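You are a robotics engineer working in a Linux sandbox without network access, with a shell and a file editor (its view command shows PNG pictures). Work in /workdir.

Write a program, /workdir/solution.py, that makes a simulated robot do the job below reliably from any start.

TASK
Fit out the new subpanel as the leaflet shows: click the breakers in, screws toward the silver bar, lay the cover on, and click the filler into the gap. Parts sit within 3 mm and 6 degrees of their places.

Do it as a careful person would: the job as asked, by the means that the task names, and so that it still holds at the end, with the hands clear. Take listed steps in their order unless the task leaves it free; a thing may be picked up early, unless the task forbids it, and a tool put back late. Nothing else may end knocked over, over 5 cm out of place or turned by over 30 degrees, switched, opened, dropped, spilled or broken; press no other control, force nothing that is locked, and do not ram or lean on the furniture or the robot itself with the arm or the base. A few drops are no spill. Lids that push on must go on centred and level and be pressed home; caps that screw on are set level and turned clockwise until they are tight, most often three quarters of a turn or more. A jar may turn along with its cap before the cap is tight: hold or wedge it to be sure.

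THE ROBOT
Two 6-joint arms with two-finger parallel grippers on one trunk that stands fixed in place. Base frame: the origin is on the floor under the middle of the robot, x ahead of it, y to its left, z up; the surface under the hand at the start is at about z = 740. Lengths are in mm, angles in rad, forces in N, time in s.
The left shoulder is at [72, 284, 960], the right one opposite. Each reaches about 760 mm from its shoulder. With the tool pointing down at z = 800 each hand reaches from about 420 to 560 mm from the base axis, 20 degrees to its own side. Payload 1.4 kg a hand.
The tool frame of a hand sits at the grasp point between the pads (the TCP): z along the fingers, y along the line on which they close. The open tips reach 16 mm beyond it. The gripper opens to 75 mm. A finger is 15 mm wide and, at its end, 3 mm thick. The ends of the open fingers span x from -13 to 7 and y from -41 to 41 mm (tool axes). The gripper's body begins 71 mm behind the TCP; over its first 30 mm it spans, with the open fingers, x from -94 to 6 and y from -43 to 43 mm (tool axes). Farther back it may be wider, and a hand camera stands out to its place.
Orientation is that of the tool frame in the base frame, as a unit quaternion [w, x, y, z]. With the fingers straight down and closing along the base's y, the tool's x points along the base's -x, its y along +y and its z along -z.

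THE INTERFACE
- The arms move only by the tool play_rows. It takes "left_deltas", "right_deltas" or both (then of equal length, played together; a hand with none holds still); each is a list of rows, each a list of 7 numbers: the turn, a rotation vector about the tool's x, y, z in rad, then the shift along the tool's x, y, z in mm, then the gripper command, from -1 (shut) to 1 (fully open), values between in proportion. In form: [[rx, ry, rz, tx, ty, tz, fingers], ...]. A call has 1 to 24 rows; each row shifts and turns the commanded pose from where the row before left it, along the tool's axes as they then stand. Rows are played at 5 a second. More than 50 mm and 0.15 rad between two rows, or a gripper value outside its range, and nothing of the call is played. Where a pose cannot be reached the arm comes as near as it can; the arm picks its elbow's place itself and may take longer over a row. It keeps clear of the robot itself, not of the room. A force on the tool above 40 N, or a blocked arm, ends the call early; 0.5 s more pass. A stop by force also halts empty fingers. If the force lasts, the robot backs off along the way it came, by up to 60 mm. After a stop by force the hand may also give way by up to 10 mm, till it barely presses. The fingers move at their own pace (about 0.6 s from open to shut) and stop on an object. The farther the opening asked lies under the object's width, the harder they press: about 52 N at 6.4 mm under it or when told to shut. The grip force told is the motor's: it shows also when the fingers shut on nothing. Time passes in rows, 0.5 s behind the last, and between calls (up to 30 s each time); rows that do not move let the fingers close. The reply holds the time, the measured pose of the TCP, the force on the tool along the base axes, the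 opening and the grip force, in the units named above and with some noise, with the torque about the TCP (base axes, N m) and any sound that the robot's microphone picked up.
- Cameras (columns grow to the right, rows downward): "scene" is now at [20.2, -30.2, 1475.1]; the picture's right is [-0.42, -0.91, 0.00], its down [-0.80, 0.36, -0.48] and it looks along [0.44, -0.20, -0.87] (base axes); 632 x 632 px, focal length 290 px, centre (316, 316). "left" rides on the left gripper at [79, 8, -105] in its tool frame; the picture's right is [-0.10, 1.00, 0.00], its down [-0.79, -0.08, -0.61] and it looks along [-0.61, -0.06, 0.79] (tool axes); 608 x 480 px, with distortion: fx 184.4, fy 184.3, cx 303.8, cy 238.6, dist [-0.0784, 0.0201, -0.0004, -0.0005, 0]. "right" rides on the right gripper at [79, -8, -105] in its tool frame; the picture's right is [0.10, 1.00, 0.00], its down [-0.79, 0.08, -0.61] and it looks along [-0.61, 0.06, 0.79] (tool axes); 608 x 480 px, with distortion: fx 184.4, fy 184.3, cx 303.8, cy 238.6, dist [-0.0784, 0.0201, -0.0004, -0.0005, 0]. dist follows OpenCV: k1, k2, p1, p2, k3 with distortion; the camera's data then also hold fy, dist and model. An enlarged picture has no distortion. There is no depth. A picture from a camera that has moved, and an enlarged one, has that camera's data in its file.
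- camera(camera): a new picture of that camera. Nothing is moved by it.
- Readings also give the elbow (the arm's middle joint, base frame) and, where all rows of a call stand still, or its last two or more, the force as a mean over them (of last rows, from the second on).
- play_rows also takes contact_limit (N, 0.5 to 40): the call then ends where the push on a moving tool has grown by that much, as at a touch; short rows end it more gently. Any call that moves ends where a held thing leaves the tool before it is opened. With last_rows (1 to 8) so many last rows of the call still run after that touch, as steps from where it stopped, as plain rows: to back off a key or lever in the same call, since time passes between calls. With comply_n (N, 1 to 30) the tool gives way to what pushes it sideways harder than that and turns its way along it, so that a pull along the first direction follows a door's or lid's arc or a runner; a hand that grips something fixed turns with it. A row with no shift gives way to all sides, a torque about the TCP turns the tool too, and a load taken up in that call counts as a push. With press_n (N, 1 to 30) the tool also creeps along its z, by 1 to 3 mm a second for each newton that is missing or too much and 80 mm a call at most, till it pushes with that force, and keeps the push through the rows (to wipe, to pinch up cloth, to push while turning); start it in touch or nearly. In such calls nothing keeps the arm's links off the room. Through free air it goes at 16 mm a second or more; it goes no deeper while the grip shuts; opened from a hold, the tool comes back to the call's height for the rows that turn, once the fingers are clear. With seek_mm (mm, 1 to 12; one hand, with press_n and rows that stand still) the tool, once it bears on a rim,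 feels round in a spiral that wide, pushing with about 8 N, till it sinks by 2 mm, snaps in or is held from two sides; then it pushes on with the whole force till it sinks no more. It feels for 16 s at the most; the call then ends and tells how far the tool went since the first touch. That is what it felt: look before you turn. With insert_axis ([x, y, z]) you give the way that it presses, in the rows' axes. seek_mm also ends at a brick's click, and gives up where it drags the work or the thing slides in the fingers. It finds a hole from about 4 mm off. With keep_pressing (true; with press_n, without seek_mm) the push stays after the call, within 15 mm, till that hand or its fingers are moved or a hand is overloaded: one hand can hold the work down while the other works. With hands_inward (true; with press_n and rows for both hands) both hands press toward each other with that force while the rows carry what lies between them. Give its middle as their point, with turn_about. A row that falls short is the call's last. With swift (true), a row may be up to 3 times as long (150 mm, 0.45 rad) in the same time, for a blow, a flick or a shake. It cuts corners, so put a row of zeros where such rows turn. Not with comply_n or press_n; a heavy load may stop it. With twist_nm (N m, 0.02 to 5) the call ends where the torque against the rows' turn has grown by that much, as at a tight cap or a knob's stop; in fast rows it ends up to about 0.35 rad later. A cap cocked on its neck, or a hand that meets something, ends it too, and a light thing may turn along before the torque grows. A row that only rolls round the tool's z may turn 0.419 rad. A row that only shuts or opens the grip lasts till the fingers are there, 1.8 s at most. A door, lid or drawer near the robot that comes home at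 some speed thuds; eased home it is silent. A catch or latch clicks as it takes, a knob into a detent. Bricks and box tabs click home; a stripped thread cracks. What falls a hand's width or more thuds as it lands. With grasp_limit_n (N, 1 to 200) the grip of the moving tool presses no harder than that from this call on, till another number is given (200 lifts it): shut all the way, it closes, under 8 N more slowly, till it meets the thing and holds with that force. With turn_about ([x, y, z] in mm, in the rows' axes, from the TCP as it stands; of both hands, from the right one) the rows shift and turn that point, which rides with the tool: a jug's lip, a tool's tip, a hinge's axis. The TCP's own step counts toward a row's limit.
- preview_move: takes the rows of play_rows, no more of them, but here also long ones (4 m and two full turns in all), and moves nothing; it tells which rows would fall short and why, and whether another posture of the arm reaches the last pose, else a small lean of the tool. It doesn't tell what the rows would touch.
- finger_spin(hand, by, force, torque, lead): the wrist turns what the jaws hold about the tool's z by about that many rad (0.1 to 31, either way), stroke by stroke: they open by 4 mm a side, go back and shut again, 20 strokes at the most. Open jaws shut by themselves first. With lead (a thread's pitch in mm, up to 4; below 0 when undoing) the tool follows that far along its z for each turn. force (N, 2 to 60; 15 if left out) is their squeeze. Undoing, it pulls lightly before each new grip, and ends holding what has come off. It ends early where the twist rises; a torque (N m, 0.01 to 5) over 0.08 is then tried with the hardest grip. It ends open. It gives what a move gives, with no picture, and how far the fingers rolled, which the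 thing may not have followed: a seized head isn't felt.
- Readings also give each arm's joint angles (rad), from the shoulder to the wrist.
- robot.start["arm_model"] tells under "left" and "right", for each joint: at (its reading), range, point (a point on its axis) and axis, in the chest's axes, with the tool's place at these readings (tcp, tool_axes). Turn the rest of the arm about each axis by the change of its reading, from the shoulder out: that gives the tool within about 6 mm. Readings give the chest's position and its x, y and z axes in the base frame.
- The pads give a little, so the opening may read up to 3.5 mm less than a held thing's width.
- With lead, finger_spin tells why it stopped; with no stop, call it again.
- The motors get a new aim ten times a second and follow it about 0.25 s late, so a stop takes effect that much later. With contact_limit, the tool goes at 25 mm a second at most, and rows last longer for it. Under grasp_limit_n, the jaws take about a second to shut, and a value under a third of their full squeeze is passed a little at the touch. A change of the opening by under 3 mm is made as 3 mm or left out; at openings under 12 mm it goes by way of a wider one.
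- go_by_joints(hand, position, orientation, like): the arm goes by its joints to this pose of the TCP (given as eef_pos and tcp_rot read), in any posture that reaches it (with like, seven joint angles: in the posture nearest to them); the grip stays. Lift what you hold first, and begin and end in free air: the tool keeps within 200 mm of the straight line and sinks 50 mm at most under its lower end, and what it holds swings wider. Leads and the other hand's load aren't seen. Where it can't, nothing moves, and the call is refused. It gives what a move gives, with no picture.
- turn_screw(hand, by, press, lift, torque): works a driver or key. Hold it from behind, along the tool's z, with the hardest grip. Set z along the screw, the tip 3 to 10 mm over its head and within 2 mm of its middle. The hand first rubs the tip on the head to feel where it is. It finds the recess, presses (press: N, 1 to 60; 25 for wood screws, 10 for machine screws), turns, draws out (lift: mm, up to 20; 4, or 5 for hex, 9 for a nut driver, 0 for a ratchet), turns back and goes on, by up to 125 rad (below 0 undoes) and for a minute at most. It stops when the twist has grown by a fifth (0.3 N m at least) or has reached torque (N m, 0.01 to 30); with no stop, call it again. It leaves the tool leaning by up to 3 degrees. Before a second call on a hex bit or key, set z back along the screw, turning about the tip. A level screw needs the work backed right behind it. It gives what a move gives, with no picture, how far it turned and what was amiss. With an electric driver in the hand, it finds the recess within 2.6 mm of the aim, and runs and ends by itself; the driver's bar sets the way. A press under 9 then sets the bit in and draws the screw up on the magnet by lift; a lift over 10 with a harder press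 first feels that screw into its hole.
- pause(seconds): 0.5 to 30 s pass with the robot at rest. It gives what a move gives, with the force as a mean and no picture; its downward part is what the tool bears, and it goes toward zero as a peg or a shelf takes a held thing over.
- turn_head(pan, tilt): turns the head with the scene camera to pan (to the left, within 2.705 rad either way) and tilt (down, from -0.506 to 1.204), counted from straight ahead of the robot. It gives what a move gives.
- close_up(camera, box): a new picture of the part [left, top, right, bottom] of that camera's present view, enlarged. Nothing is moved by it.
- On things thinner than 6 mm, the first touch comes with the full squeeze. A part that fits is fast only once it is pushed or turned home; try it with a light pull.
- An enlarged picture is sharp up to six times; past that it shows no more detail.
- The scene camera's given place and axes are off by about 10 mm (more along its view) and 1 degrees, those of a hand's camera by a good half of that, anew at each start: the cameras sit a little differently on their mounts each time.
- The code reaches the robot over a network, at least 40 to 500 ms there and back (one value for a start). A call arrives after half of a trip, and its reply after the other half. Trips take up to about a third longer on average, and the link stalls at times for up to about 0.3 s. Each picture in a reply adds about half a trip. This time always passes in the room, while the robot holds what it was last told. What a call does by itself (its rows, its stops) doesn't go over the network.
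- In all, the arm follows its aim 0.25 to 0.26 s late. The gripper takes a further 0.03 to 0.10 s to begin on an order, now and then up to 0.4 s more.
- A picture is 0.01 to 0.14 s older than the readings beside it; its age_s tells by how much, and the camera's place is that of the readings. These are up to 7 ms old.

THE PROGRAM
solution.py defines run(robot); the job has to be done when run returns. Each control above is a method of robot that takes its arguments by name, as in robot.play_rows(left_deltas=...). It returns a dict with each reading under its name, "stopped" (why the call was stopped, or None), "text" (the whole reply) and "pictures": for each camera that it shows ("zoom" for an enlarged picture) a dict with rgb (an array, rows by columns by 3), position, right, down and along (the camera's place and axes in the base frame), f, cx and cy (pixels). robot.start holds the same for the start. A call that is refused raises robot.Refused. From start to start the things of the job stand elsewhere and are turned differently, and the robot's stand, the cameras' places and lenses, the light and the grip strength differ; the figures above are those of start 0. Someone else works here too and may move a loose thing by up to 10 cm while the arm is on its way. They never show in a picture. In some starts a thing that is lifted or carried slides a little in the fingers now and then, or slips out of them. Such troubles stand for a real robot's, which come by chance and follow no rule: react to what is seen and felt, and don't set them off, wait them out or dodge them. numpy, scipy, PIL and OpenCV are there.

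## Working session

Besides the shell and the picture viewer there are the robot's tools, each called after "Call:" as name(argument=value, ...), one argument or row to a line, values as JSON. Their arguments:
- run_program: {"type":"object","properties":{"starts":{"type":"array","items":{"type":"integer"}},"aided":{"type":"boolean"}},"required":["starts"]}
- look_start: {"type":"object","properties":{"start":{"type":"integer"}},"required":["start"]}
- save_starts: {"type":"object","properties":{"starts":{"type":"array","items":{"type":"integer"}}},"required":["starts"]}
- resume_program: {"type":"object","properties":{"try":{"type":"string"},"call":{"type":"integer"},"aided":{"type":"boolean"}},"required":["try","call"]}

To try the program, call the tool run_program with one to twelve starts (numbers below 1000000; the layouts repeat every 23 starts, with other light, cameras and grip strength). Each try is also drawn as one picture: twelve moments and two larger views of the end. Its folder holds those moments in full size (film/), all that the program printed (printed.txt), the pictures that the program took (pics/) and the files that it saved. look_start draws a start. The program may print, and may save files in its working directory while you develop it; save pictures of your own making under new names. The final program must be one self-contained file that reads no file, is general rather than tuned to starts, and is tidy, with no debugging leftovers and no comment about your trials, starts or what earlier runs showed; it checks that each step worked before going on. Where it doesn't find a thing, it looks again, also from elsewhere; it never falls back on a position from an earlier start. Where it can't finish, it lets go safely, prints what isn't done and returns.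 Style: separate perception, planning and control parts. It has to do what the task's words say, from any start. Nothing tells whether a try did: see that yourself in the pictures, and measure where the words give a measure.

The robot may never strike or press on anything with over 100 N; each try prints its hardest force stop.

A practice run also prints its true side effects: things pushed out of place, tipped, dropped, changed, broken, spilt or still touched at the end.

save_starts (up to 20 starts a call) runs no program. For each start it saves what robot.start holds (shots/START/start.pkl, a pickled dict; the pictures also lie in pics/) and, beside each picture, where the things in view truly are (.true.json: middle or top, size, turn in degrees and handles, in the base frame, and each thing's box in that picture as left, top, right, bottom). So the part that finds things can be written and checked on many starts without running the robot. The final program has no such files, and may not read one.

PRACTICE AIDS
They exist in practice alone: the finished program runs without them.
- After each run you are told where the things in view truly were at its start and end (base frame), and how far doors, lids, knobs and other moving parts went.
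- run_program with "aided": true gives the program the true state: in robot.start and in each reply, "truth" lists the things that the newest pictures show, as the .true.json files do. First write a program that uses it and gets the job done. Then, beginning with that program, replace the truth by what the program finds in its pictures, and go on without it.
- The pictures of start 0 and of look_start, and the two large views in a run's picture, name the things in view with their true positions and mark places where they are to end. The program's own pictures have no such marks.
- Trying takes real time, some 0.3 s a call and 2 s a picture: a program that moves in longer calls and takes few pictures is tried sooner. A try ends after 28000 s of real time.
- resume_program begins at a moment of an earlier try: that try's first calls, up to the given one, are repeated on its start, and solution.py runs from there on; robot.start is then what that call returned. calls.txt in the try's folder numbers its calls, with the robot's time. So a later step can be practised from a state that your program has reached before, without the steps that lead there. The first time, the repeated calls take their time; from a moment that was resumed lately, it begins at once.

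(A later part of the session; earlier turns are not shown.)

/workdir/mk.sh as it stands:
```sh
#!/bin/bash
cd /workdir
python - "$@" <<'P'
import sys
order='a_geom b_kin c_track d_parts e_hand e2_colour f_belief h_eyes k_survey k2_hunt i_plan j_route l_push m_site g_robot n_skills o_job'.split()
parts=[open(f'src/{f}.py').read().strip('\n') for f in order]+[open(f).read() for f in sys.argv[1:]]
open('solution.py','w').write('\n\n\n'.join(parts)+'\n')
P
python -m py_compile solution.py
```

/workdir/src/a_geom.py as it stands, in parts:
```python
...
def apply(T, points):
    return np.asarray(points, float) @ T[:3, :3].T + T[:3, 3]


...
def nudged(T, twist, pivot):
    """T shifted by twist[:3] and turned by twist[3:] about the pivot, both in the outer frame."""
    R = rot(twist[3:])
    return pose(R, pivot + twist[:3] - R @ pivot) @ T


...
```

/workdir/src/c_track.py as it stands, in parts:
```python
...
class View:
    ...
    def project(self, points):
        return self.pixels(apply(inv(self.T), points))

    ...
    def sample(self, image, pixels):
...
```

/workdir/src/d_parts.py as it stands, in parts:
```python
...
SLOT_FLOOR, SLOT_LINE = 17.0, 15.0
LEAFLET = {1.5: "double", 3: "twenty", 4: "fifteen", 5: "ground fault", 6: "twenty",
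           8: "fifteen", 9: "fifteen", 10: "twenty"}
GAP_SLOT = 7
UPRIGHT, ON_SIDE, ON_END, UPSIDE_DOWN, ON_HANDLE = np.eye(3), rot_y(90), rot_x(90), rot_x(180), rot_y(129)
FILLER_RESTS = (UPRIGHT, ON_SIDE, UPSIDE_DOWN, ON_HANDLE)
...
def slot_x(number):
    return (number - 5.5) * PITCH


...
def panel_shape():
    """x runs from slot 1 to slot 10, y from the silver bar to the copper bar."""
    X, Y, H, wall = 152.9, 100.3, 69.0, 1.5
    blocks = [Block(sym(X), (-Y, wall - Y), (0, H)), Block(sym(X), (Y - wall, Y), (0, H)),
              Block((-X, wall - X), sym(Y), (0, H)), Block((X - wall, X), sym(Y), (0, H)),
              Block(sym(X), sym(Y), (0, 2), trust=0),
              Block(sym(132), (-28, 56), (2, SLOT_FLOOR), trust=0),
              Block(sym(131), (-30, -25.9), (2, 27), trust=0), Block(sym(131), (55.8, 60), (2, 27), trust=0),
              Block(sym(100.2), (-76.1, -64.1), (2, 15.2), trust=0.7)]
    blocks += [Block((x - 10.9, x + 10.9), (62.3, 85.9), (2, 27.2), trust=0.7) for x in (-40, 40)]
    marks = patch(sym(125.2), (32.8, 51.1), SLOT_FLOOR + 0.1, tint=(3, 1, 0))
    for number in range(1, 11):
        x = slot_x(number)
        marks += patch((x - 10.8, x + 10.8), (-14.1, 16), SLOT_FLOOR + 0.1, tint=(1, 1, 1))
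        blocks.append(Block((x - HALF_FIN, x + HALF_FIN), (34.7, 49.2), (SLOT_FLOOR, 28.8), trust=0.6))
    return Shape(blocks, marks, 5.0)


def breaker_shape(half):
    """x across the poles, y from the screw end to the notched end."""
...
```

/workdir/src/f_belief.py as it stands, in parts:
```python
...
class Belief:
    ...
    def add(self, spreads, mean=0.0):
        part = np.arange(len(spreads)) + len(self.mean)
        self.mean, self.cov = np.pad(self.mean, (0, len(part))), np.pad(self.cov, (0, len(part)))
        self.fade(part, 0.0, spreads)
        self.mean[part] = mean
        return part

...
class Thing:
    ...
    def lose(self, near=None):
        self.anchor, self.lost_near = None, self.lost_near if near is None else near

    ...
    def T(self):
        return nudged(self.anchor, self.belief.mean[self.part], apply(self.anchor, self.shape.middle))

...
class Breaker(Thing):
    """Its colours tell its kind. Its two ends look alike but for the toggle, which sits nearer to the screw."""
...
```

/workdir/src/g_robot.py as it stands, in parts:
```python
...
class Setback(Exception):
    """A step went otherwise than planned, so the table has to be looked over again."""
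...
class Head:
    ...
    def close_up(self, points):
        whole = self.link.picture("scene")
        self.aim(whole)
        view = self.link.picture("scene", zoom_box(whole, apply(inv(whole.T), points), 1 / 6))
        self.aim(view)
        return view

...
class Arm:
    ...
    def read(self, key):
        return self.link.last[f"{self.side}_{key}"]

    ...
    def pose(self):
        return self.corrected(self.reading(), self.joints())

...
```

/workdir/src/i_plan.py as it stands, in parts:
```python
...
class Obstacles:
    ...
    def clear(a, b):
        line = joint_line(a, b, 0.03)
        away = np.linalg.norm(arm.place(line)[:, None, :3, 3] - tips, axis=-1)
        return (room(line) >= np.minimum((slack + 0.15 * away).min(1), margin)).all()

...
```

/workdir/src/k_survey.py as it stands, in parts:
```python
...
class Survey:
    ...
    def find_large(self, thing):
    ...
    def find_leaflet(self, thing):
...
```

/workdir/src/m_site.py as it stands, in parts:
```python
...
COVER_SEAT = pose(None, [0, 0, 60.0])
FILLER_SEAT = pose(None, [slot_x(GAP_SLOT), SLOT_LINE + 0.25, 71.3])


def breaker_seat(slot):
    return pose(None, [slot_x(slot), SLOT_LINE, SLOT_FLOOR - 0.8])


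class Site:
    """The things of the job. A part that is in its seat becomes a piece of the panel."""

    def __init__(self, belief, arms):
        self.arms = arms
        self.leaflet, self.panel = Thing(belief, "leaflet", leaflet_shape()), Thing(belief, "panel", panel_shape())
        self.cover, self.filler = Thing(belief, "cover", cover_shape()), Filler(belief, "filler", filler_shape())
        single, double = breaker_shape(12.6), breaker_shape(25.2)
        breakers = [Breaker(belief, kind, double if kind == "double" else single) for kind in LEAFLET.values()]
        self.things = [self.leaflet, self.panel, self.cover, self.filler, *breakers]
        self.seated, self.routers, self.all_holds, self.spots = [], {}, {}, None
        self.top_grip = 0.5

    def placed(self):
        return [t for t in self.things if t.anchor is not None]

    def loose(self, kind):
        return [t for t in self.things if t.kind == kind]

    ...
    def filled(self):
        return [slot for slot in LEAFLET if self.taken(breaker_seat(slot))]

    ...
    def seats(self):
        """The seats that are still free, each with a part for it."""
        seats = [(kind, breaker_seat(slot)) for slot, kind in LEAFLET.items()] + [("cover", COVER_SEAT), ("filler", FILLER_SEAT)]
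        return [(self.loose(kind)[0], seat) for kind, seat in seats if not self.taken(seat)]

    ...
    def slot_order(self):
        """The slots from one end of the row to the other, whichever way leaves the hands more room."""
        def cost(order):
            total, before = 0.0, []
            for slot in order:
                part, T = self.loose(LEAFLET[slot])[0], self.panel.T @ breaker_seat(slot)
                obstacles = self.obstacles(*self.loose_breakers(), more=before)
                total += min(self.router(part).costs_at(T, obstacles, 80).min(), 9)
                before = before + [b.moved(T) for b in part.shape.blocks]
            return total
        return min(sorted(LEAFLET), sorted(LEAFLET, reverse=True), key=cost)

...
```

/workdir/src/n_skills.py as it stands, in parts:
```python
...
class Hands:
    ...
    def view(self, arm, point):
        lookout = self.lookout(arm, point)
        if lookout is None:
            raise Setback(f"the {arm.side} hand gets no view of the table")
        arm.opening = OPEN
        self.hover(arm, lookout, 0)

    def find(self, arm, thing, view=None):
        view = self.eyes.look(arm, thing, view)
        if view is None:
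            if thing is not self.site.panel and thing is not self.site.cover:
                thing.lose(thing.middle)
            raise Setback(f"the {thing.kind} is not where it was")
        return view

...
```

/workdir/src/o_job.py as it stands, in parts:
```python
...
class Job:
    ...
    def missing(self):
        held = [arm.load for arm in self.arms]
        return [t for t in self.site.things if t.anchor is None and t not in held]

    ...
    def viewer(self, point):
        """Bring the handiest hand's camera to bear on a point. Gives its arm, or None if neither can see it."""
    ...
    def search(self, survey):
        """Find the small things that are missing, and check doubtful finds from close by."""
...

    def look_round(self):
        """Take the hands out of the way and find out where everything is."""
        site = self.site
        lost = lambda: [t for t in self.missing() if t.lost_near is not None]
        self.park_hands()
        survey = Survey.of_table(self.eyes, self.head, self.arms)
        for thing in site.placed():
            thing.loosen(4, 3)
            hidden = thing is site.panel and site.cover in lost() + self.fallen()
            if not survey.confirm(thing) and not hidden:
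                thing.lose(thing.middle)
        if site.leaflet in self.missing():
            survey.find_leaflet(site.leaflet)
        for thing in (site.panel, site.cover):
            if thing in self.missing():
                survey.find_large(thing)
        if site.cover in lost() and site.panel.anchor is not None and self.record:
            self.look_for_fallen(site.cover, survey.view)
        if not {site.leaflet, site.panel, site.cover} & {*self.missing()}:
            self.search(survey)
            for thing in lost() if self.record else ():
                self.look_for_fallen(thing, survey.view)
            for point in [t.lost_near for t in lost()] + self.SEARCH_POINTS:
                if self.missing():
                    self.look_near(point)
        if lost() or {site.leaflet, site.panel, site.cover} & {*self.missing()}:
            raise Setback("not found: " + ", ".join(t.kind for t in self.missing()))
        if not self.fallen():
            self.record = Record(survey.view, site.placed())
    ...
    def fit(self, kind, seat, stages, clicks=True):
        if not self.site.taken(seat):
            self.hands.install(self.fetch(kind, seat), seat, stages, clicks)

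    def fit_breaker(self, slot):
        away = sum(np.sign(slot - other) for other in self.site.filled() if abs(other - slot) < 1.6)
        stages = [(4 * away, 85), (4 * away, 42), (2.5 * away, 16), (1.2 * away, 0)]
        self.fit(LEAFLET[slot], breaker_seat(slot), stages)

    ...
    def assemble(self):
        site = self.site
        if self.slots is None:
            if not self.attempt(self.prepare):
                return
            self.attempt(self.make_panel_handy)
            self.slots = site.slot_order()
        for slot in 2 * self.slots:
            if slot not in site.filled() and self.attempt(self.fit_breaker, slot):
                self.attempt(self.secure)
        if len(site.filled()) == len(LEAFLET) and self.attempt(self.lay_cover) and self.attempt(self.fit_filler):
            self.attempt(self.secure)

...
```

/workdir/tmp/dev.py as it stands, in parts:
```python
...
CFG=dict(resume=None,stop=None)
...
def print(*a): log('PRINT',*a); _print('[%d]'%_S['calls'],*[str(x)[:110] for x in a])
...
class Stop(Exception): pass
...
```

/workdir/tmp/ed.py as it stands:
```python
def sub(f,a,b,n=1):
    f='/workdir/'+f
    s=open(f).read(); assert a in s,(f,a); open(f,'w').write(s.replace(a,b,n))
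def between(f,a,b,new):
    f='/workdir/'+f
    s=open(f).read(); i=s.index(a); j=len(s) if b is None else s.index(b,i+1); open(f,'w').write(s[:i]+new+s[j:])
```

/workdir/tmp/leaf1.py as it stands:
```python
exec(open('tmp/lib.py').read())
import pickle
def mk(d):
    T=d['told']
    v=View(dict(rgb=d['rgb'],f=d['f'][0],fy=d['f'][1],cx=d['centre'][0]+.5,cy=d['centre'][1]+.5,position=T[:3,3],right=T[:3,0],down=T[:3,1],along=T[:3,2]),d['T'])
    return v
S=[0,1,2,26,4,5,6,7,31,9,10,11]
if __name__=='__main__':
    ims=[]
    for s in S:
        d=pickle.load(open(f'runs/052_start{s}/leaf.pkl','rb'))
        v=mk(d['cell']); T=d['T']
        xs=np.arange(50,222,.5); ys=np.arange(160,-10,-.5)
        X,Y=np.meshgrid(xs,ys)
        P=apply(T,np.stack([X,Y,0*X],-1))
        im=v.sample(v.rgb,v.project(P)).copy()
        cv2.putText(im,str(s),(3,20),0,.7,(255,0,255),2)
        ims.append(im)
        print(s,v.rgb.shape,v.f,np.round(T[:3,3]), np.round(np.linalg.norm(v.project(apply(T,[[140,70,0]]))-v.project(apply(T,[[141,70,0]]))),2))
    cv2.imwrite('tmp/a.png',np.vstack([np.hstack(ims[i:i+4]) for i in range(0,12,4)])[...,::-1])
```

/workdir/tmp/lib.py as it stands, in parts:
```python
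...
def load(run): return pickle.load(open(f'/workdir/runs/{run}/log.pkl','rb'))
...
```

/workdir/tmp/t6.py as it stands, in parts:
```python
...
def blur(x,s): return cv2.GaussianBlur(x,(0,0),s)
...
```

```bash
cd /workdir && cat > tmp/e1.py <<'E'
exec(open('tmp/ed.py').read())
sub('src/d_parts.py','''LEAFLET = {1.5: "double", 3: "twenty", 4: "fifteen", 5: "ground fault", 6: "twenty",
           8: "fifteen", 9: "fifteen", 10: "twenty"}
GAP_SLOT = 7
''','''SLOTS = np.arange(1, 11)
''')
sub('src/d_parts.py','for number in range(1, 11):','for number in SLOTS:')
open('src/e2_colour.py','a').write('''

# The leaflet's drawing from above: where it is on the sheet, and for each kind of part in it
# the redness and greenness of its middle and its brightness, against the cover drawn round it.
DRAWING = np.array([(35, -15, 0), (240, 140, 0)], float)
DRAWN = {"twenty": (0.85, -0.4, -0.1), "fifteen": (-0.8, -0.1, -0.15), "double": (-0.15, 0.5, -0.25),
         "ground fault": (0.05, 0.0, 0.2), "filler": (0.0, 0.0, -0.3)}


def drawn_slots(view, sheet):
    """The colours of the slots in the drawing, squared up to 2 px a millimetre; its yellow label tells where they are."""
    xs, ys = np.meshgrid(*(np.arange(low, high, 0.5) for low, high in DRAWING.T[:2]))
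    tone = view.sample(view.tone, view.project(apply(sheet, np.stack([xs, ys, 0 * xs], -1))))
    yellow = tone @ np.float32([0.5, 0.5, -1])
    label = (cv2.blur(yellow, (135, 49)) - cv2.blur(yellow, (151, 61)))[:-104, 110:-110]
    row, column = np.add(np.unravel_index(label.argmax(), label.shape), (0, 110))
    tone -= np.median(tone[row + 84:row + 104, column - 60:column + 60], (0, 1))
    for x in column + np.round(0.79 * slot_x(SLOTS)).astype(int):
        red, green, blue = tone[row + 52:row + 59, x - 3:x + 4].mean((0, 1))
        yield red - blue, green - (red + blue) / 2, np.percentile(tone[row + 43:row + 72, x - 6:x + 7].mean(2), 85)


def read_plan(view, sheet):
    """The kind of part for each slot, a double one halfway between its two; None if the drawing is not clear."""
    misfits = np.linalg.norm(np.array([*drawn_slots(view, sheet)])[:, None] - [*DRAWN.values()], axis=2)
    plan, free = {}, {slot: [*DRAWN][k] for slot, k in zip(SLOTS, misfits.argmin(1))}
    while free:
        slot = min(free)
        kind = free.pop(slot)
        if kind == "double" and free.pop(slot + 1, None) != kind:
            return None
        plan[slot + 0.5 * (kind == "double")] = kind
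    return plan if misfits.min(1).max() < 0.3 and [*plan.values()].count("filler") == 1 else None
''')
sub('src/m_site.py','''FILLER_SEAT = pose(None, [slot_x(GAP_SLOT), SLOT_LINE + 0.25, 71.3])
''','')
sub('src/m_site.py','''class Site:
''','''def filler_seat(slot):
    return pose(None, [slot_x(slot), SLOT_LINE + 0.25, 71.3])


class Site:
''')
sub('src/m_site.py','''        self.arms = arms
        self.leaflet''','''        self.belief, self.arms = belief, arms
        self.leaflet''')
between('src/m_site.py','''        single, double = breaker_shape(12.6)''','''    def placed(self):''','''        self.things = [self.leaflet, self.panel, self.cover, self.filler]
        self.plan, self.gap_slot, self.seated = {}, None, []
        self.routers, self.all_holds, self.spots, self.top_grip = {}, {}, None, 0.5

    def take_plan(self, plan):
        """Note what goes in each slot, and so which breakers there are to find."""
        single, double = breaker_shape(12.6), breaker_shape(25.2)
        self.gap_slot = next(slot for slot, kind in plan.items() if kind == "filler")
        self.plan = {slot: kind for slot, kind in plan.items() if kind != "filler"}
        self.things += [Breaker(self.belief, kind, double if kind == "double" else single) for kind in self.plan.values()]

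''')
sub('src/m_site.py','for slot in LEAFLET if','for slot in self.plan if')
sub('src/m_site.py','''        seats = [(kind, breaker_seat(slot)) for slot, kind in LEAFLET.items()] + [("cover", COVER_SEAT), ("filler", FILLER_SEAT)]
''','''        seats = [(kind, breaker_seat(slot)) for slot, kind in self.plan.items()]
        seats += [("cover", COVER_SEAT), ("filler", filler_seat(self.gap_slot))]
''')
sub('src/m_site.py','self.loose(LEAFLET[slot])','self.loose(self.plan[slot])')
sub('src/m_site.py','min(sorted(LEAFLET), sorted(LEAFLET, reverse=True), key=cost)','min(sorted(self.plan), sorted(self.plan, reverse=True), key=cost)')
sub('src/o_job.py','self.fit(LEAFLET[slot],','self.fit(self.site.plan[slot],')
sub('src/o_job.py','FILLER_SEAT','filler_seat(self.site.gap_slot)')
sub('src/o_job.py','len(LEAFLET)','len(site.plan)')
sub('src/o_job.py','''        if site.leaflet in self.missing():
            survey.find_leaflet(site.leaflet)
        for thing in (site.panel, site.cover):
            if thing in self.missing():
                survey.find_large(thing)
''','''        for thing in (site.leaflet, site.panel, site.cover, site.leaflet):
            if thing in self.missing():
                (survey.find_leaflet if thing is site.leaflet else survey.find_large)(thing)
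''')
sub('src/o_job.py','''            self.search(survey)
            for thing in lost()''','''            if not site.plan:
                self.read_leaflet()
            self.search(survey)
            for thing in lost()''')
sub('src/o_job.py','''    def look_round(self):''','''    def read_leaflet(self):
        """Learn what goes in each slot: with the head's camera, or else with a hand's."""
        leaflet = self.site.leaflet
        drawing = apply(leaflet.T, DRAWING)
        plan = read_plan(self.head.close_up(drawing), leaflet.T)
        arm = None if plan else self.viewer(drawing.mean(0))
        if arm is not None:
            plan = read_plan(self.hands.find(arm, leaflet), leaflet.T)
        if not plan:
            leaflet.lose(leaflet.middle)
            raise Setback("cannot read the leaflet")
        self.site.take_plan(plan)

    def look_round(self):''')
E
cat tmp/ed.py; python tmp/e1.py; cat tmp/dev.py; sed -n '/^class Head/,/^class Arm/p' src/g_robot.py
```

```text
def sub(f,a,b,n=1):
    f='/workdir/'+f
    s=open(f).read(); assert a in s,(f,a); open(f,'w').write(s.replace(a,b,n))
def between(f,a,b,new):
    f='/workdir/'+f
    s=open(f).read(); i=s.index(a); j=len(s) if b is None else s.index(b,i+1); open(f,'w').write(s[:i]+new+s[j:])
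import pickle,time,os,sys,types,traceback,functools
np.set_printoptions(precision=1,suppress=True,linewidth=200)
CFG=dict(resume=None,stop=None)
_S=dict(n=0,calls=0,job=None,t0=time.time(),tag='')
_F=[]
def log(*a):
    if not _F: _F.append(open('log.txt','w'))
    _print('[%d %.0f]'%(_S['calls'],_S['job'].link.last['time'] if _S['job'] else 0),*a,file=_F[0],flush=True)
import builtins
_print=builtins.print
def print(*a): log('PRINT',*a); _print('[%d]'%_S['calls'],*[str(x)[:110] for x in a])
_call=Link.call
def call(self,name,**k):
    r=_call(self,name,**k); _S['calls']+=1
    if name=='play_rows':
        side='left' if 'left_deltas' in k else 'right'
        heard=[l for l in r['text'].split('\n') if l.startswith('heard')]
        if (r['stopped'] and 'as much as' not in r['stopped']) or heard: log('   !',side,r['stopped'],heard,r[side+'_force'],r[side+'_finger_gap'])
    return r
Link.call=call
_bf=Eyes.best_fit
def best_fit(self,view,shape,T,spread,pivot,solids,slides=()):
    fit=_bf(self,view,shape,T,spread,pivot,solids,slides); _S['fit']=fit
    if view.width<1000:
        _S['n']+=1
        im=(255*(view.rgb/255.)**.7).astype(np.uint8).copy()
        for p in Edges(view,shape,fit.T,3,solids).pixels: cv2.circle(im,tuple(np.round(p*16).astype(int)),12,(0,255,0),-1,cv2.LINE_AA,4)
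        cv2.putText(im,'#%d %s %.2f'%(_S['n'],_S['tag'],fit.score),(5,18),0,.6,(255,0,0),2)
        cv2.imwrite('n%03d.jpg'%_S['n'],im[:,:,::-1],[1,80])
    _S['txt']='#%d sc %.2f least %.2f merit %.2f moved %s %.1fdeg'%(_S['n'],fit.score,fit.quality,fit.merit,twist_between(T,fit.T,pivot)[:3],gap(T,fit.T)[1])
    return fit
Eyes.best_fit=best_fit
_look=Eyes.look
def truth_of(thing,p):
    t=_S['job'].link.last.get('truth')
    if not t: return ''
    t=t['things'] if isinstance(t,dict) else t
    t=[x for x in t if 'centre' in x and (thing.kind.split()[0] in x['name'] if thing.kind!='panel' else x['name']=='new subpanel')]
    if not t: return ' T:unseen'
    x=min(t,key=lambda x:np.linalg.norm(np.array(x['centre'])-p)); d=np.array(x['centre'])-p
    return ' T:%s tilt%s'%(d[:2].round(),x['tilt']) if np.linalg.norm(d[:2])>14 else ''
def look(self,sensor,thing,view=None,least=0.4):
    _S['tag']=thing.kind; v=_look(self,sensor,thing,view,least); x=''
    if isinstance(thing,Breaker):
        x='sure %.1f %.2f'%(thing.sure_of_ends,thing.sure_of_nose)
        if v is not None and isinstance(sensor,Arm):
            m=colour_misfits(v,thing.shape,thing.T,self.screens(sensor,v,thing)); x+=' col '+' '.join('%s%.1f'%(k[0],m[k]) for k in m)
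    log('    look',getattr(sensor,'side','head'),thing.kind,_S['txt'],x,truth_of(thing,thing.middle) if isinstance(sensor,Arm) else '','' if v is not None else 'FAILED'); return v
Eyes.look=look
_lih=Eyes.look_in_hand
def lih(self,arm,view=None,doubt=1.0):
    _S['tag']='hand '+arm.load.kind; v=_lih(self,arm,view,doubt); D=inv(arm.grasp.T)@inv(arm.hold)
    log('    inhand',_S['txt'],'off nominal',D[:3,3],np.degrees(rotvec(D[:3,:3])),'' if v is not None else 'FAILED'); return v
Eyes.look_in_hand=lih
def desc(g):
    if abs(g.T[0,1])>.9 and g.width>20: return 'W%s/%d'%(g.T[1:3,2].round(1),g.area)
    d=g.T[:3,2]; return ('N%+.0f'%np.degrees(np.arctan2(-d[0]-d[1],-d[2])) if g.width<51 else 'H')+'/%d'%g.area
def wrap_(cls,name,before=None,after=None):
    f=getattr(cls,name)
    def g(self,*a,**k):
        if before: before(self,*a,**k)
        r=f(self,*a,**k)
        if after: after(self,r,*a,**k)
        return r
    setattr(cls,name,g)
wrap_(Hands,'pick',lambda s,a,p,g:log('  pick',a.side,p.kind,desc(g),p.middle))
wrap_(Hands,'let_down',lambda s,a,P:(_S.pop('seat',0),None)[1] or log('  set_down',a.side,apply(P,a.load.shape.middle),P[2,:3]))
wrap_(Hands,'push',lambda s,t,a,dr,tools,e:log('  drag' if dr else '  push',a.side,t.kind,t.middle,'->',apply(e,t.shape.middle),'at',apply(inv(t.T),apply(tools[1],PAD))),lambda s,r,t,*a:log('  pushed to',t.middle,'%.0f'%heading(t.T[:3,0])))
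wrap_(Hands,'install',lambda s,a,seat,*r:(_S.update(seat=seat),log('  install',a.side,a.load.kind,desc(a.grasp))))
def rel(a): 
    D=inv(_S['job'].site.panel.T@_S['seat'])@a.pose()@a.hold; return '%s %s'%(D[:3,3],np.degrees(rotvec(D[:3,:3])))
wrap_(Hands,'sight',None,lambda s,r,a,seat:log('    rel',rel(a)))
wrap_(Hands,'lower_into',None,lambda s,r,a,*x:log('    lowered',rel(a),'F',a.read('force')))
wrap_(Hands,'press_home',None,lambda s,r,a,*x:log('    pressed',s.link.clicks,rel(a) if a.load else '','F',a.read('force')))
wrap_(Hands,'press_again',lambda s,a,g,seat:log('  press_again',a.side,desc(g),seat[:3,3]))
wrap_(Arm,'feel_down',None,lambda s,r,*a:log('    feel left %.1f'%r,s.read('force')))
wrap_(Arm,'bear',None,lambda s,r,f:log('      bear %.1f'%f,s.read('force'),s.read('wrist_torque'),rel(s) if s.load is not None and 'seat' in _S else ''))
wrap_(Job,'look_near',lambda s,p:log('  look_near',p))
wrap_(Arm,'set_opening',None,lambda s,r,o:log('    opening %.0f ->'%o,s.read('finger_gap'),s.read('force')))
wrap_(Job,'look_for_fallen',lambda s,t,p:(_S.update(hunted=t),log('  look_for_fallen',t.kind,t.lost_near)))
_finds=Hunt.finds
def finds(self,seats):
    t0=time.time(); job=_S['job']; r=_finds(self,seats); _S['n']+=1; kind=_S['hunted'].kind
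    t=job.link.last.get('truth') or []; t=t['things'] if isinstance(t,dict) else t; t=[x for x in t if 'centre' in x and kind.split()[0] in x['name']]
    v=self.change.view
    pickle.dump(dict(rgb=self.view.rgb,f=self.view.f,centre=self.view.centre,cam=self.view.T,kind=kind,solids=self.solids,spot=self.spot,truth=t,seats=seats,map=(self.change.map*127).astype(np.int8),plan=(v.f,v.centre,v.T),
        blocks=[(b.low,b.high,x.T@b.frame) for x in job.site.placed() for b in x.shape.blocks],found=r),open('h%03d.pkl'%_S['n'],'wb'))
    im=(255*(self.view.rgb/255.)**.7).astype(np.uint8).copy()
    for fs,c in zip(r,((0,255,0),)):
        for p in Edges(self.view,self.shape,fs[1],3,self.solids).pixels: cv2.circle(im,tuple(np.round(p*16).astype(int)),12,c,-1,cv2.LINE_AA,4)
    cv2.imwrite('n%03d.jpg'%_S['n'],im[:,:,::-1],[1,80])
    t=min(t,key=lambda x:np.linalg.norm(np.array(x['centre'])-self.spot),default=None)
    log('    hunt #%d %.0fs'%(_S['n'],time.time()-t0),self.spot[:2].round(),t and 'T:%s t%.0f'%(np.round(t['centre']),t['tilt']),*['| %.2f %s t%.0f'%(w,apply(T,self.shape.middle).round(),np.degrees(np.arccos(T[2,2]))) for w,T in r[:3]]); return r
Hunt.finds=finds
wrap_(Eyes,'choose',lambda s,a,t,f:_S.update(tag='choose'),lambda s,r,a,t,f:log('    choose',r is not None,t.middle,'t%.0f'%np.degrees(np.arccos(min(t.T[2,2],1))),t.astray))
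_follow=Arm.follow
def follow(self,poses,step=40.,turn=7.,**k):
    r=_follow(self,poses,step,turn,**k)
    if len(poses) and step>=40:
        d,a=gap(self.pose(),poses[-1])
        if d>8 or a>3: log('    path end error %.1f mm %.1f deg'%(d,a),self.side,poses[0][:3,3],poses[-1][:3,3],self.pose()[:3,3],len(poses),self.joints().round(2).tolist(),[l for l in self.link.last['text'].split('\n') if not l.startswith(('left','right','chest','head','time'))])
    return r
Arm.follow=follow
_cm=calibrate_mount
def calibrate_mount(arm):
    r=_cm(arm); log('  mount',arm.side,r,(arm.mount-arm.mount_told)[:3,3],'%.1f'%gap(arm.mount,arm.mount_told)[1]); return r
def _module():
    m=types.ModuleType('sol'); m.__dict__.update(globals()); sys.modules['sol']=m
    for c in list(globals().values()):
        if isinstance(c,type) and c.__module__==__name__: c.__module__='sol'
def save(job,name):
    _module(); r=job.link.robot; job.link.robot=None; [os.remove(f) for f in os.listdir('.') if f.startswith('ck_secure')]; job.link.last.pop('pictures',None)
    pickle.dump((job,_S['calls']),open(name,'wb')); job.link.robot=r
class Stop(Exception): pass
_att=Job.attempt
def attempt(self,step,*a):
    name=step.__name__+''.join(str(x) for x in a if np.isscalar(x))
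    log('STEP',name,'real %.0f'%(time.time()-_S['t0'])); save(self,'ck_%s.pkl'%name)
    if name==CFG['stop']: raise Stop
    return _att(self,step,*a)
Job.attempt=attempt
wrap_(Job,'look_round',None,lambda s,r:log('  survey',[(t.kind[:3],t.middle[:2].round().astype(int).tolist()) for t in s.site.placed()]))
def run(robot):
    if CFG.get('main'): _S['job']=job=Job(robot); return CFG['main'](job)
    if isinstance(CFG['resume'],list):
        when=lambda p:[float(l.split()[1][:-1]) for l in open('/workdir/runs/'+p.split('/')[0]+'/log.txt') if 'STEP '+p.split('ck_')[1][:-4]+' ' in l][-1]
        CFG['resume']=min(CFG['resume'],key=lambda p:abs(when(p)-robot.start['time']))
    if CFG['resume']:
        _module(); job,_S['calls']=pickle.load(open('/workdir/runs/'+CFG['resume'],'rb')); job.link.robot=robot; job.link.last.update(robot.start); job.site.routers.clear()
    else: job=Job(robot)
    _S['job']=job
    try: job.run(); print('FINISHED real %.0f'%(time.time()-_S['t0']))
    except Stop: log('stopped')
    except Exception: log(traceback.format_exc()); _print(traceback.format_exc()[-500:]); save(job,'ck_fail.pkl')
Site.top_grip=0.5
class Head:
    """The scene camera, whose true place is learnt along with the rest."""

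    def __init__(self, link, belief):
        self.link, self.belief = link, belief
        self.part = belief.add(np.r_[10, 10, 14, np.radians([1, 1, 1])])

    def tiles(self):
        self.link.call("turn_head", pan=-0.15, tilt=0.95)
        return [self.link.picture("scene", [left, top, left + 170, top + 170])
                for top in (178, 332) for left in (0, 154, 308, 462)]

    def close_up(self, points):
        whole = self.link.picture("scene")
        self.aim(whole)
        view = self.link.picture("scene", zoom_box(whole, apply(inv(whole.T), points), 1 / 6))
        self.aim(view)
        return view

    def aim(self, view):
        self.position = view.told[:3, 3]
        view.T = nudged(view.told, self.belief.mean[self.part], self.position)

    def errors(self, pivot):
        return transport(pivot - self.position)

    def screens(self, view, but):
        return NO_SOLIDS


class Arm:
```

```bash
cd /workdir && grep -n "LEAFLET\|GAP_SLOT\|FILLER_SEAT\|read_leaflet\|take_plan" src/*.py; cat > tmp/leaf4.py <<'E'
__name__='x'
exec(open('tmp/leaf1.py').read())
rng=np.random.default_rng(0)
ref=None;bad=0;n=0;none=0
for s in S:
    d=pickle.load(open(f'runs/052_start{s}/leaf.pkl','rb'))
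    for k in ('cell','whole'):
        v=mk(d[k]); p=read_plan(v,d['T'])
        ref=ref or p
        if p!=ref: print(s,k,p)
        if k=='whole':
          for i in range(20):
            T=nudged(d['T'],np.r_[rng.normal(size=2)*8,0,0,0,np.radians(rng.normal()*1.5)],apply(d['T'],[0,150,0]))
            p=read_plan(v,T); n+=1; none+=p is None; bad+=p is not None and p!=ref
print(ref,n,none,bad)
E
python tmp/leaf4.py
```

```text
src/m_site.py:29:    def take_plan(self, plan):
src/o_job.py:76:    def read_leaflet(self):
src/o_job.py:87:        self.site.take_plan(plan)
src/o_job.py:107:                self.read_leaflet()
{np.float64(1.5): 'double', np.float64(3.0): 'twenty', np.float64(4.0): 'fifteen', np.float64(5.0): 'ground fault', np.float64(6.0): 'twenty', np.float64(7.0): 'filler', np.float64(8.0): 'fifteen', np.float64(9.0): 'fifteen', np.float64(10.0): 'twenty'} 240 16 0
```

```bash
cd /workdir && cat > tmp/cfg.py <<'E'
def main(job):
    s=job.site
    job.search=lambda survey: (_ for _ in ()).throw(Stop())
    try: job.look_round()
    except Stop: pass
    except Setback as e: print('setback',e); return
    print('head',''.join(k[0] for k in s.plan.values()),[float(k) for k in s.plan],s.gap_slot)
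    drawing=apply(s.leaflet.T,DRAWING)
    arm=job.viewer(drawing.mean(0))
    if arm is None: print('no arm'); return
    v=job.hands.find(arm,s.leaflet); p=read_plan(v,s.leaflet.T)
    cv2.imwrite('hand.jpg',v.rgb[...,::-1])
    print('hand',p and ''.join(k[0] for k in p.values()), np.linalg.norm(np.array([*drawn_slots(v,s.leaflet.T)])[:, None] - [*DRAWN.values()], axis=2).min(1).max())
CFG['main']=main
E
./mk.sh tmp/dev.py tmp/cfg.py
```

```text
(no output)
```

Call:
run_program(
  starts=[26,2,9,6],
  aided=true,
)

```text
start 26: the program ran to its end; ended at 24 s after 16 calls; force stops 0; side effects: none; picture: runs/053_start26/film.png
truly, at the start (base frame, mm): new subpanel middle [591.0, -60.0, 774.0], turned -94.0 degrees; subpanel cover middle [789.0, 340.0, 750.0], turned 135.0 degrees; double breaker middle [403.0, 407.0, 765.0], turned -145.0 degrees; twenty amp breaker middle [534.0, 179.0, 752.0], turned -164.0 degrees; fifteen amp breaker middle [479.0, -284.0, 752.0], turned -146.0 degrees; ground fault breaker middle [316.0, 184.0, 752.0], turned 0.0 degrees; twenty amp breaker middle [470.0, 300.0, 752.0], turned -44.0 degrees; fifteen amp breaker middle [389.0, -416.0, 752.0], turned 133.0 degrees; fifteen amp breaker middle [535.0, -531.0, 752.0], turned 35.0 degrees; twenty amp breaker middle [611.0, -347.0, 752.0], turned 118.0 degrees; filler plate middle [433.0, -569.0, 750.0], turned -52.0 degrees
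truly, at the end (base frame, mm): new subpanel middle [591.0, -60.0, 774.0], turned -94.0 degrees; subpanel cover middle [789.0, 340.0, 750.0], turned 135.0 degrees; double breaker middle [403.0, 407.0, 765.0], turned -145.0 degrees; twenty amp breaker middle [534.0, 179.0, 752.0], turned -164.0 degrees; fifteen amp breaker middle [479.0, -284.0, 752.0], turned -146.0 degrees; ground fault breaker middle [316.0, 184.0, 752.0], turned 0.0 degrees; twenty amp breaker middle [470.0, 300.0, 752.0], turned -44.0 degrees; fifteen amp breaker middle [389.0, -416.0, 752.0], turned 133.0 degrees; twenty amp breaker middle [611.0, -347.0, 752.0], turned 118.0 degrees; leaflet middle [821.0, -147.0, 873.0], turned -90.0 degrees
[13] head dtfgtfft [1.5, 3.0, 4.0, 5.0, 6.0, 8.0, 9.0, 10.0] 7.0
[16] hand dtfgtffft 0.11733954985960676

start 2: the program ran to its end; ended at 33 s after 21 calls; force stops 0; side effects: none; picture: runs/053_start2/film.png
truly, at the start (base frame, mm): new subpanel middle [395.0, -198.0, 774.0], turned -173.0 degrees; subpanel cover middle [684.0, 155.0, 750.0], turned 110.0 degrees; double breaker middle [447.0, 268.0, 765.0], turned -82.0 degrees; twenty amp breaker middle [284.0, 142.0, 752.0], turned -113.0 degrees; fifteen amp breaker middle [304.0, -455.0, 752.0], turned 151.0 degrees; ground fault breaker middle [339.0, -3.0, 752.0], turned 79.0 degrees; twenty amp breaker middle [423.0, 143.0, 752.0], turned -67.0 degrees; fifteen amp breaker middle [587.0, -576.0, 752.0], turned 104.0 degrees; fifteen amp breaker middle [550.0, -378.0, 752.0], turned -137.0 degrees; twenty amp breaker middle [449.0, -430.0, 752.0], turned 177.0 degrees; filler plate middle [410.0, -597.0, 750.0], turned -142.0 degrees
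truly, at the end (base frame, mm): new subpanel middle [395.0, -198.0, 774.0], turned -173.0 degrees; subpanel cover middle [684.0, 155.0, 750.0], turned 110.0 degrees; double breaker middle [447.0, 268.0, 765.0], turned -82.0 degrees; twenty amp breaker middle [284.0, 142.0, 752.0], turned -113.0 degrees; fifteen amp breaker middle [304.0, -455.0, 752.0], turned 151.0 degrees; ground fault breaker middle [339.0, -3.0, 752.0], turned 79.0 degrees; twenty amp breaker middle [423.0, 143.0, 752.0], turned -67.0 degrees; fifteen amp breaker middle [587.0, -576.0, 752.0], turned 104.0 degrees; fifteen amp breaker middle [550.0, -378.0, 752.0], turned -137.0 degrees; twenty amp breaker middle [449.0, -430.0, 752.0], turned 177.0 degrees; filler plate middle [410.0, -597.0, 750.0], turned -142.0 degrees; leaflet middle [775.0, -282.0, 873.0], turned -85.0 degrees
[19] head dtfgtfft [1.5, 3.0, 4.0, 5.0, 6.0, 8.0, 9.0, 10.0] 7.0
[21] hand dtfgtffft 0.18163952317116866

start 9: the program ran to its end; ended at 31 s after 17 calls; force stops 0; side effects: none; picture: runs/053_start9/film.png
truly, at the start (base frame, mm): new subpanel middle [595.0, -61.0, 774.0], turned -84.0 degrees; subpanel cover middle [778.0, 352.0, 750.0], turned -7.0 degrees; double breaker middle [430.0, 240.0, 765.0], turned -128.0 degrees; twenty amp breaker middle [346.0, 418.0, 752.0], turned -142.0 degrees; fifteen amp breaker middle [408.0, 20.0, 752.0], turned -87.0 degrees; ground fault breaker middle [672.0, 162.0, 752.0], turned -51.0 degrees; twenty amp breaker middle [488.0, 391.0, 752.0], turned -15.0 degrees; fifteen amp breaker middle [538.0, -533.0, 752.0], turned -131.0 degrees; fifteen amp breaker middle [476.0, -290.0, 752.0], turned -148.0 degrees; twenty amp breaker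 middle [644.0, -318.0, 752.0], turned 11.0 degrees; filler plate middle [346.0, -350.0, 750.0], turned 127.0 degrees
truly, at the end (base frame, mm): new subpanel middle [595.0, -61.0, 774.0], turned -84.0 degrees; subpanel cover middle [778.0, 352.0, 750.0], turned -7.0 degrees; double breaker middle [430.0, 240.0, 765.0], turned -128.0 degrees; twenty amp breaker middle [346.0, 418.0, 752.0], turned -142.0 degrees; fifteen amp breaker middle [408.0, 20.0, 752.0], turned -87.0 degrees; ground fault breaker middle [672.0, 162.0, 752.0], turned -51.0 degrees; twenty amp breaker middle [488.0, 391.0, 752.0], turned -15.0 degrees; fifteen amp breaker middle [476.0, -290.0, 752.0], turned -148.0 degrees; twenty amp breaker middle [644.0, -318.0, 752.0], turned 11.0 degrees; filler plate middle [346.0, -350.0, 750.0], turned 127.0 degrees; leaflet middle [857.0, -77.0, 873.0], turned -91.0 degrees
[14] head dtfgtfft [1.5, 3.0, 4.0, 5.0, 6.0, 8.0, 9.0, 10.0] 7.0
[17] hand dtfgtffft 0.14569076197493316

start 6: the program ran to its end; ended at 28 s after 18 calls; force stops 0; side effects: none; picture: runs/053_start6/film.png
truly, at the start (base frame, mm): new subpanel middle [578.0, -34.0, 774.0], turned -88.0 degrees; subpanel cover middle [782.0, 345.0, 750.0], turned 74.0 degrees; double breaker middle [423.0, 402.0, 765.0], turned -14.0 degrees; twenty amp breaker middle [354.0, 190.0, 752.0], turned 37.0 degrees; fifteen amp breaker middle [331.0, -514.0, 752.0], turned 53.0 degrees; ground fault breaker middle [386.0, 9.0, 752.0], turned -140.0 degrees; twenty amp breaker middle [551.0, 308.0, 752.0], turned 69.0 degrees; fifteen amp breaker middle [640.0, -264.0, 752.0], turned -76.0 degrees; fifteen amp breaker middle [353.0, -98.0, 752.0], turned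 36.0 degrees; twenty amp breaker middle [501.0, -249.0, 752.0], turned -74.0 degrees; filler plate middle [629.0, -439.0, 750.0], turned -76.0 degrees
truly, at the end (base frame, mm): new subpanel middle [578.0, -34.0, 774.0], turned -88.0 degrees; subpanel cover middle [782.0, 345.0, 750.0], turned 74.0 degrees; double breaker middle [423.0, 402.0, 765.0], turned -14.0 degrees; twenty amp breaker middle [354.0, 190.0, 752.0], turned 37.0 degrees; fifteen amp breaker middle [331.0, -514.0, 752.0], turned 53.0 degrees; ground fault breaker middle [386.0, 9.0, 752.0], turned -140.0 degrees; twenty amp breaker middle [551.0, 308.0, 752.0], turned 69.0 degrees; fifteen amp breaker middle [640.0, -264.0, 752.0], turned -76.0 degrees; fifteen amp breaker middle [353.0, -98.0, 752.0], turned 36.0 degrees; twenty amp breaker middle [501.0, -249.0, 752.0], turned -74.0 degrees; filler plate middle [629.0, -439.0, 750.0], turned -76.0 degrees; leaflet middle [847.0, -182.0, 873.0], turned -99.0 degrees
[15] head dtfgtfft [1.5, 3.0, 4.0, 5.0, 6.0, 8.0, 9.0, 10.0] 7.0
[18] hand dtfgtffft 0.18341490520601716
```

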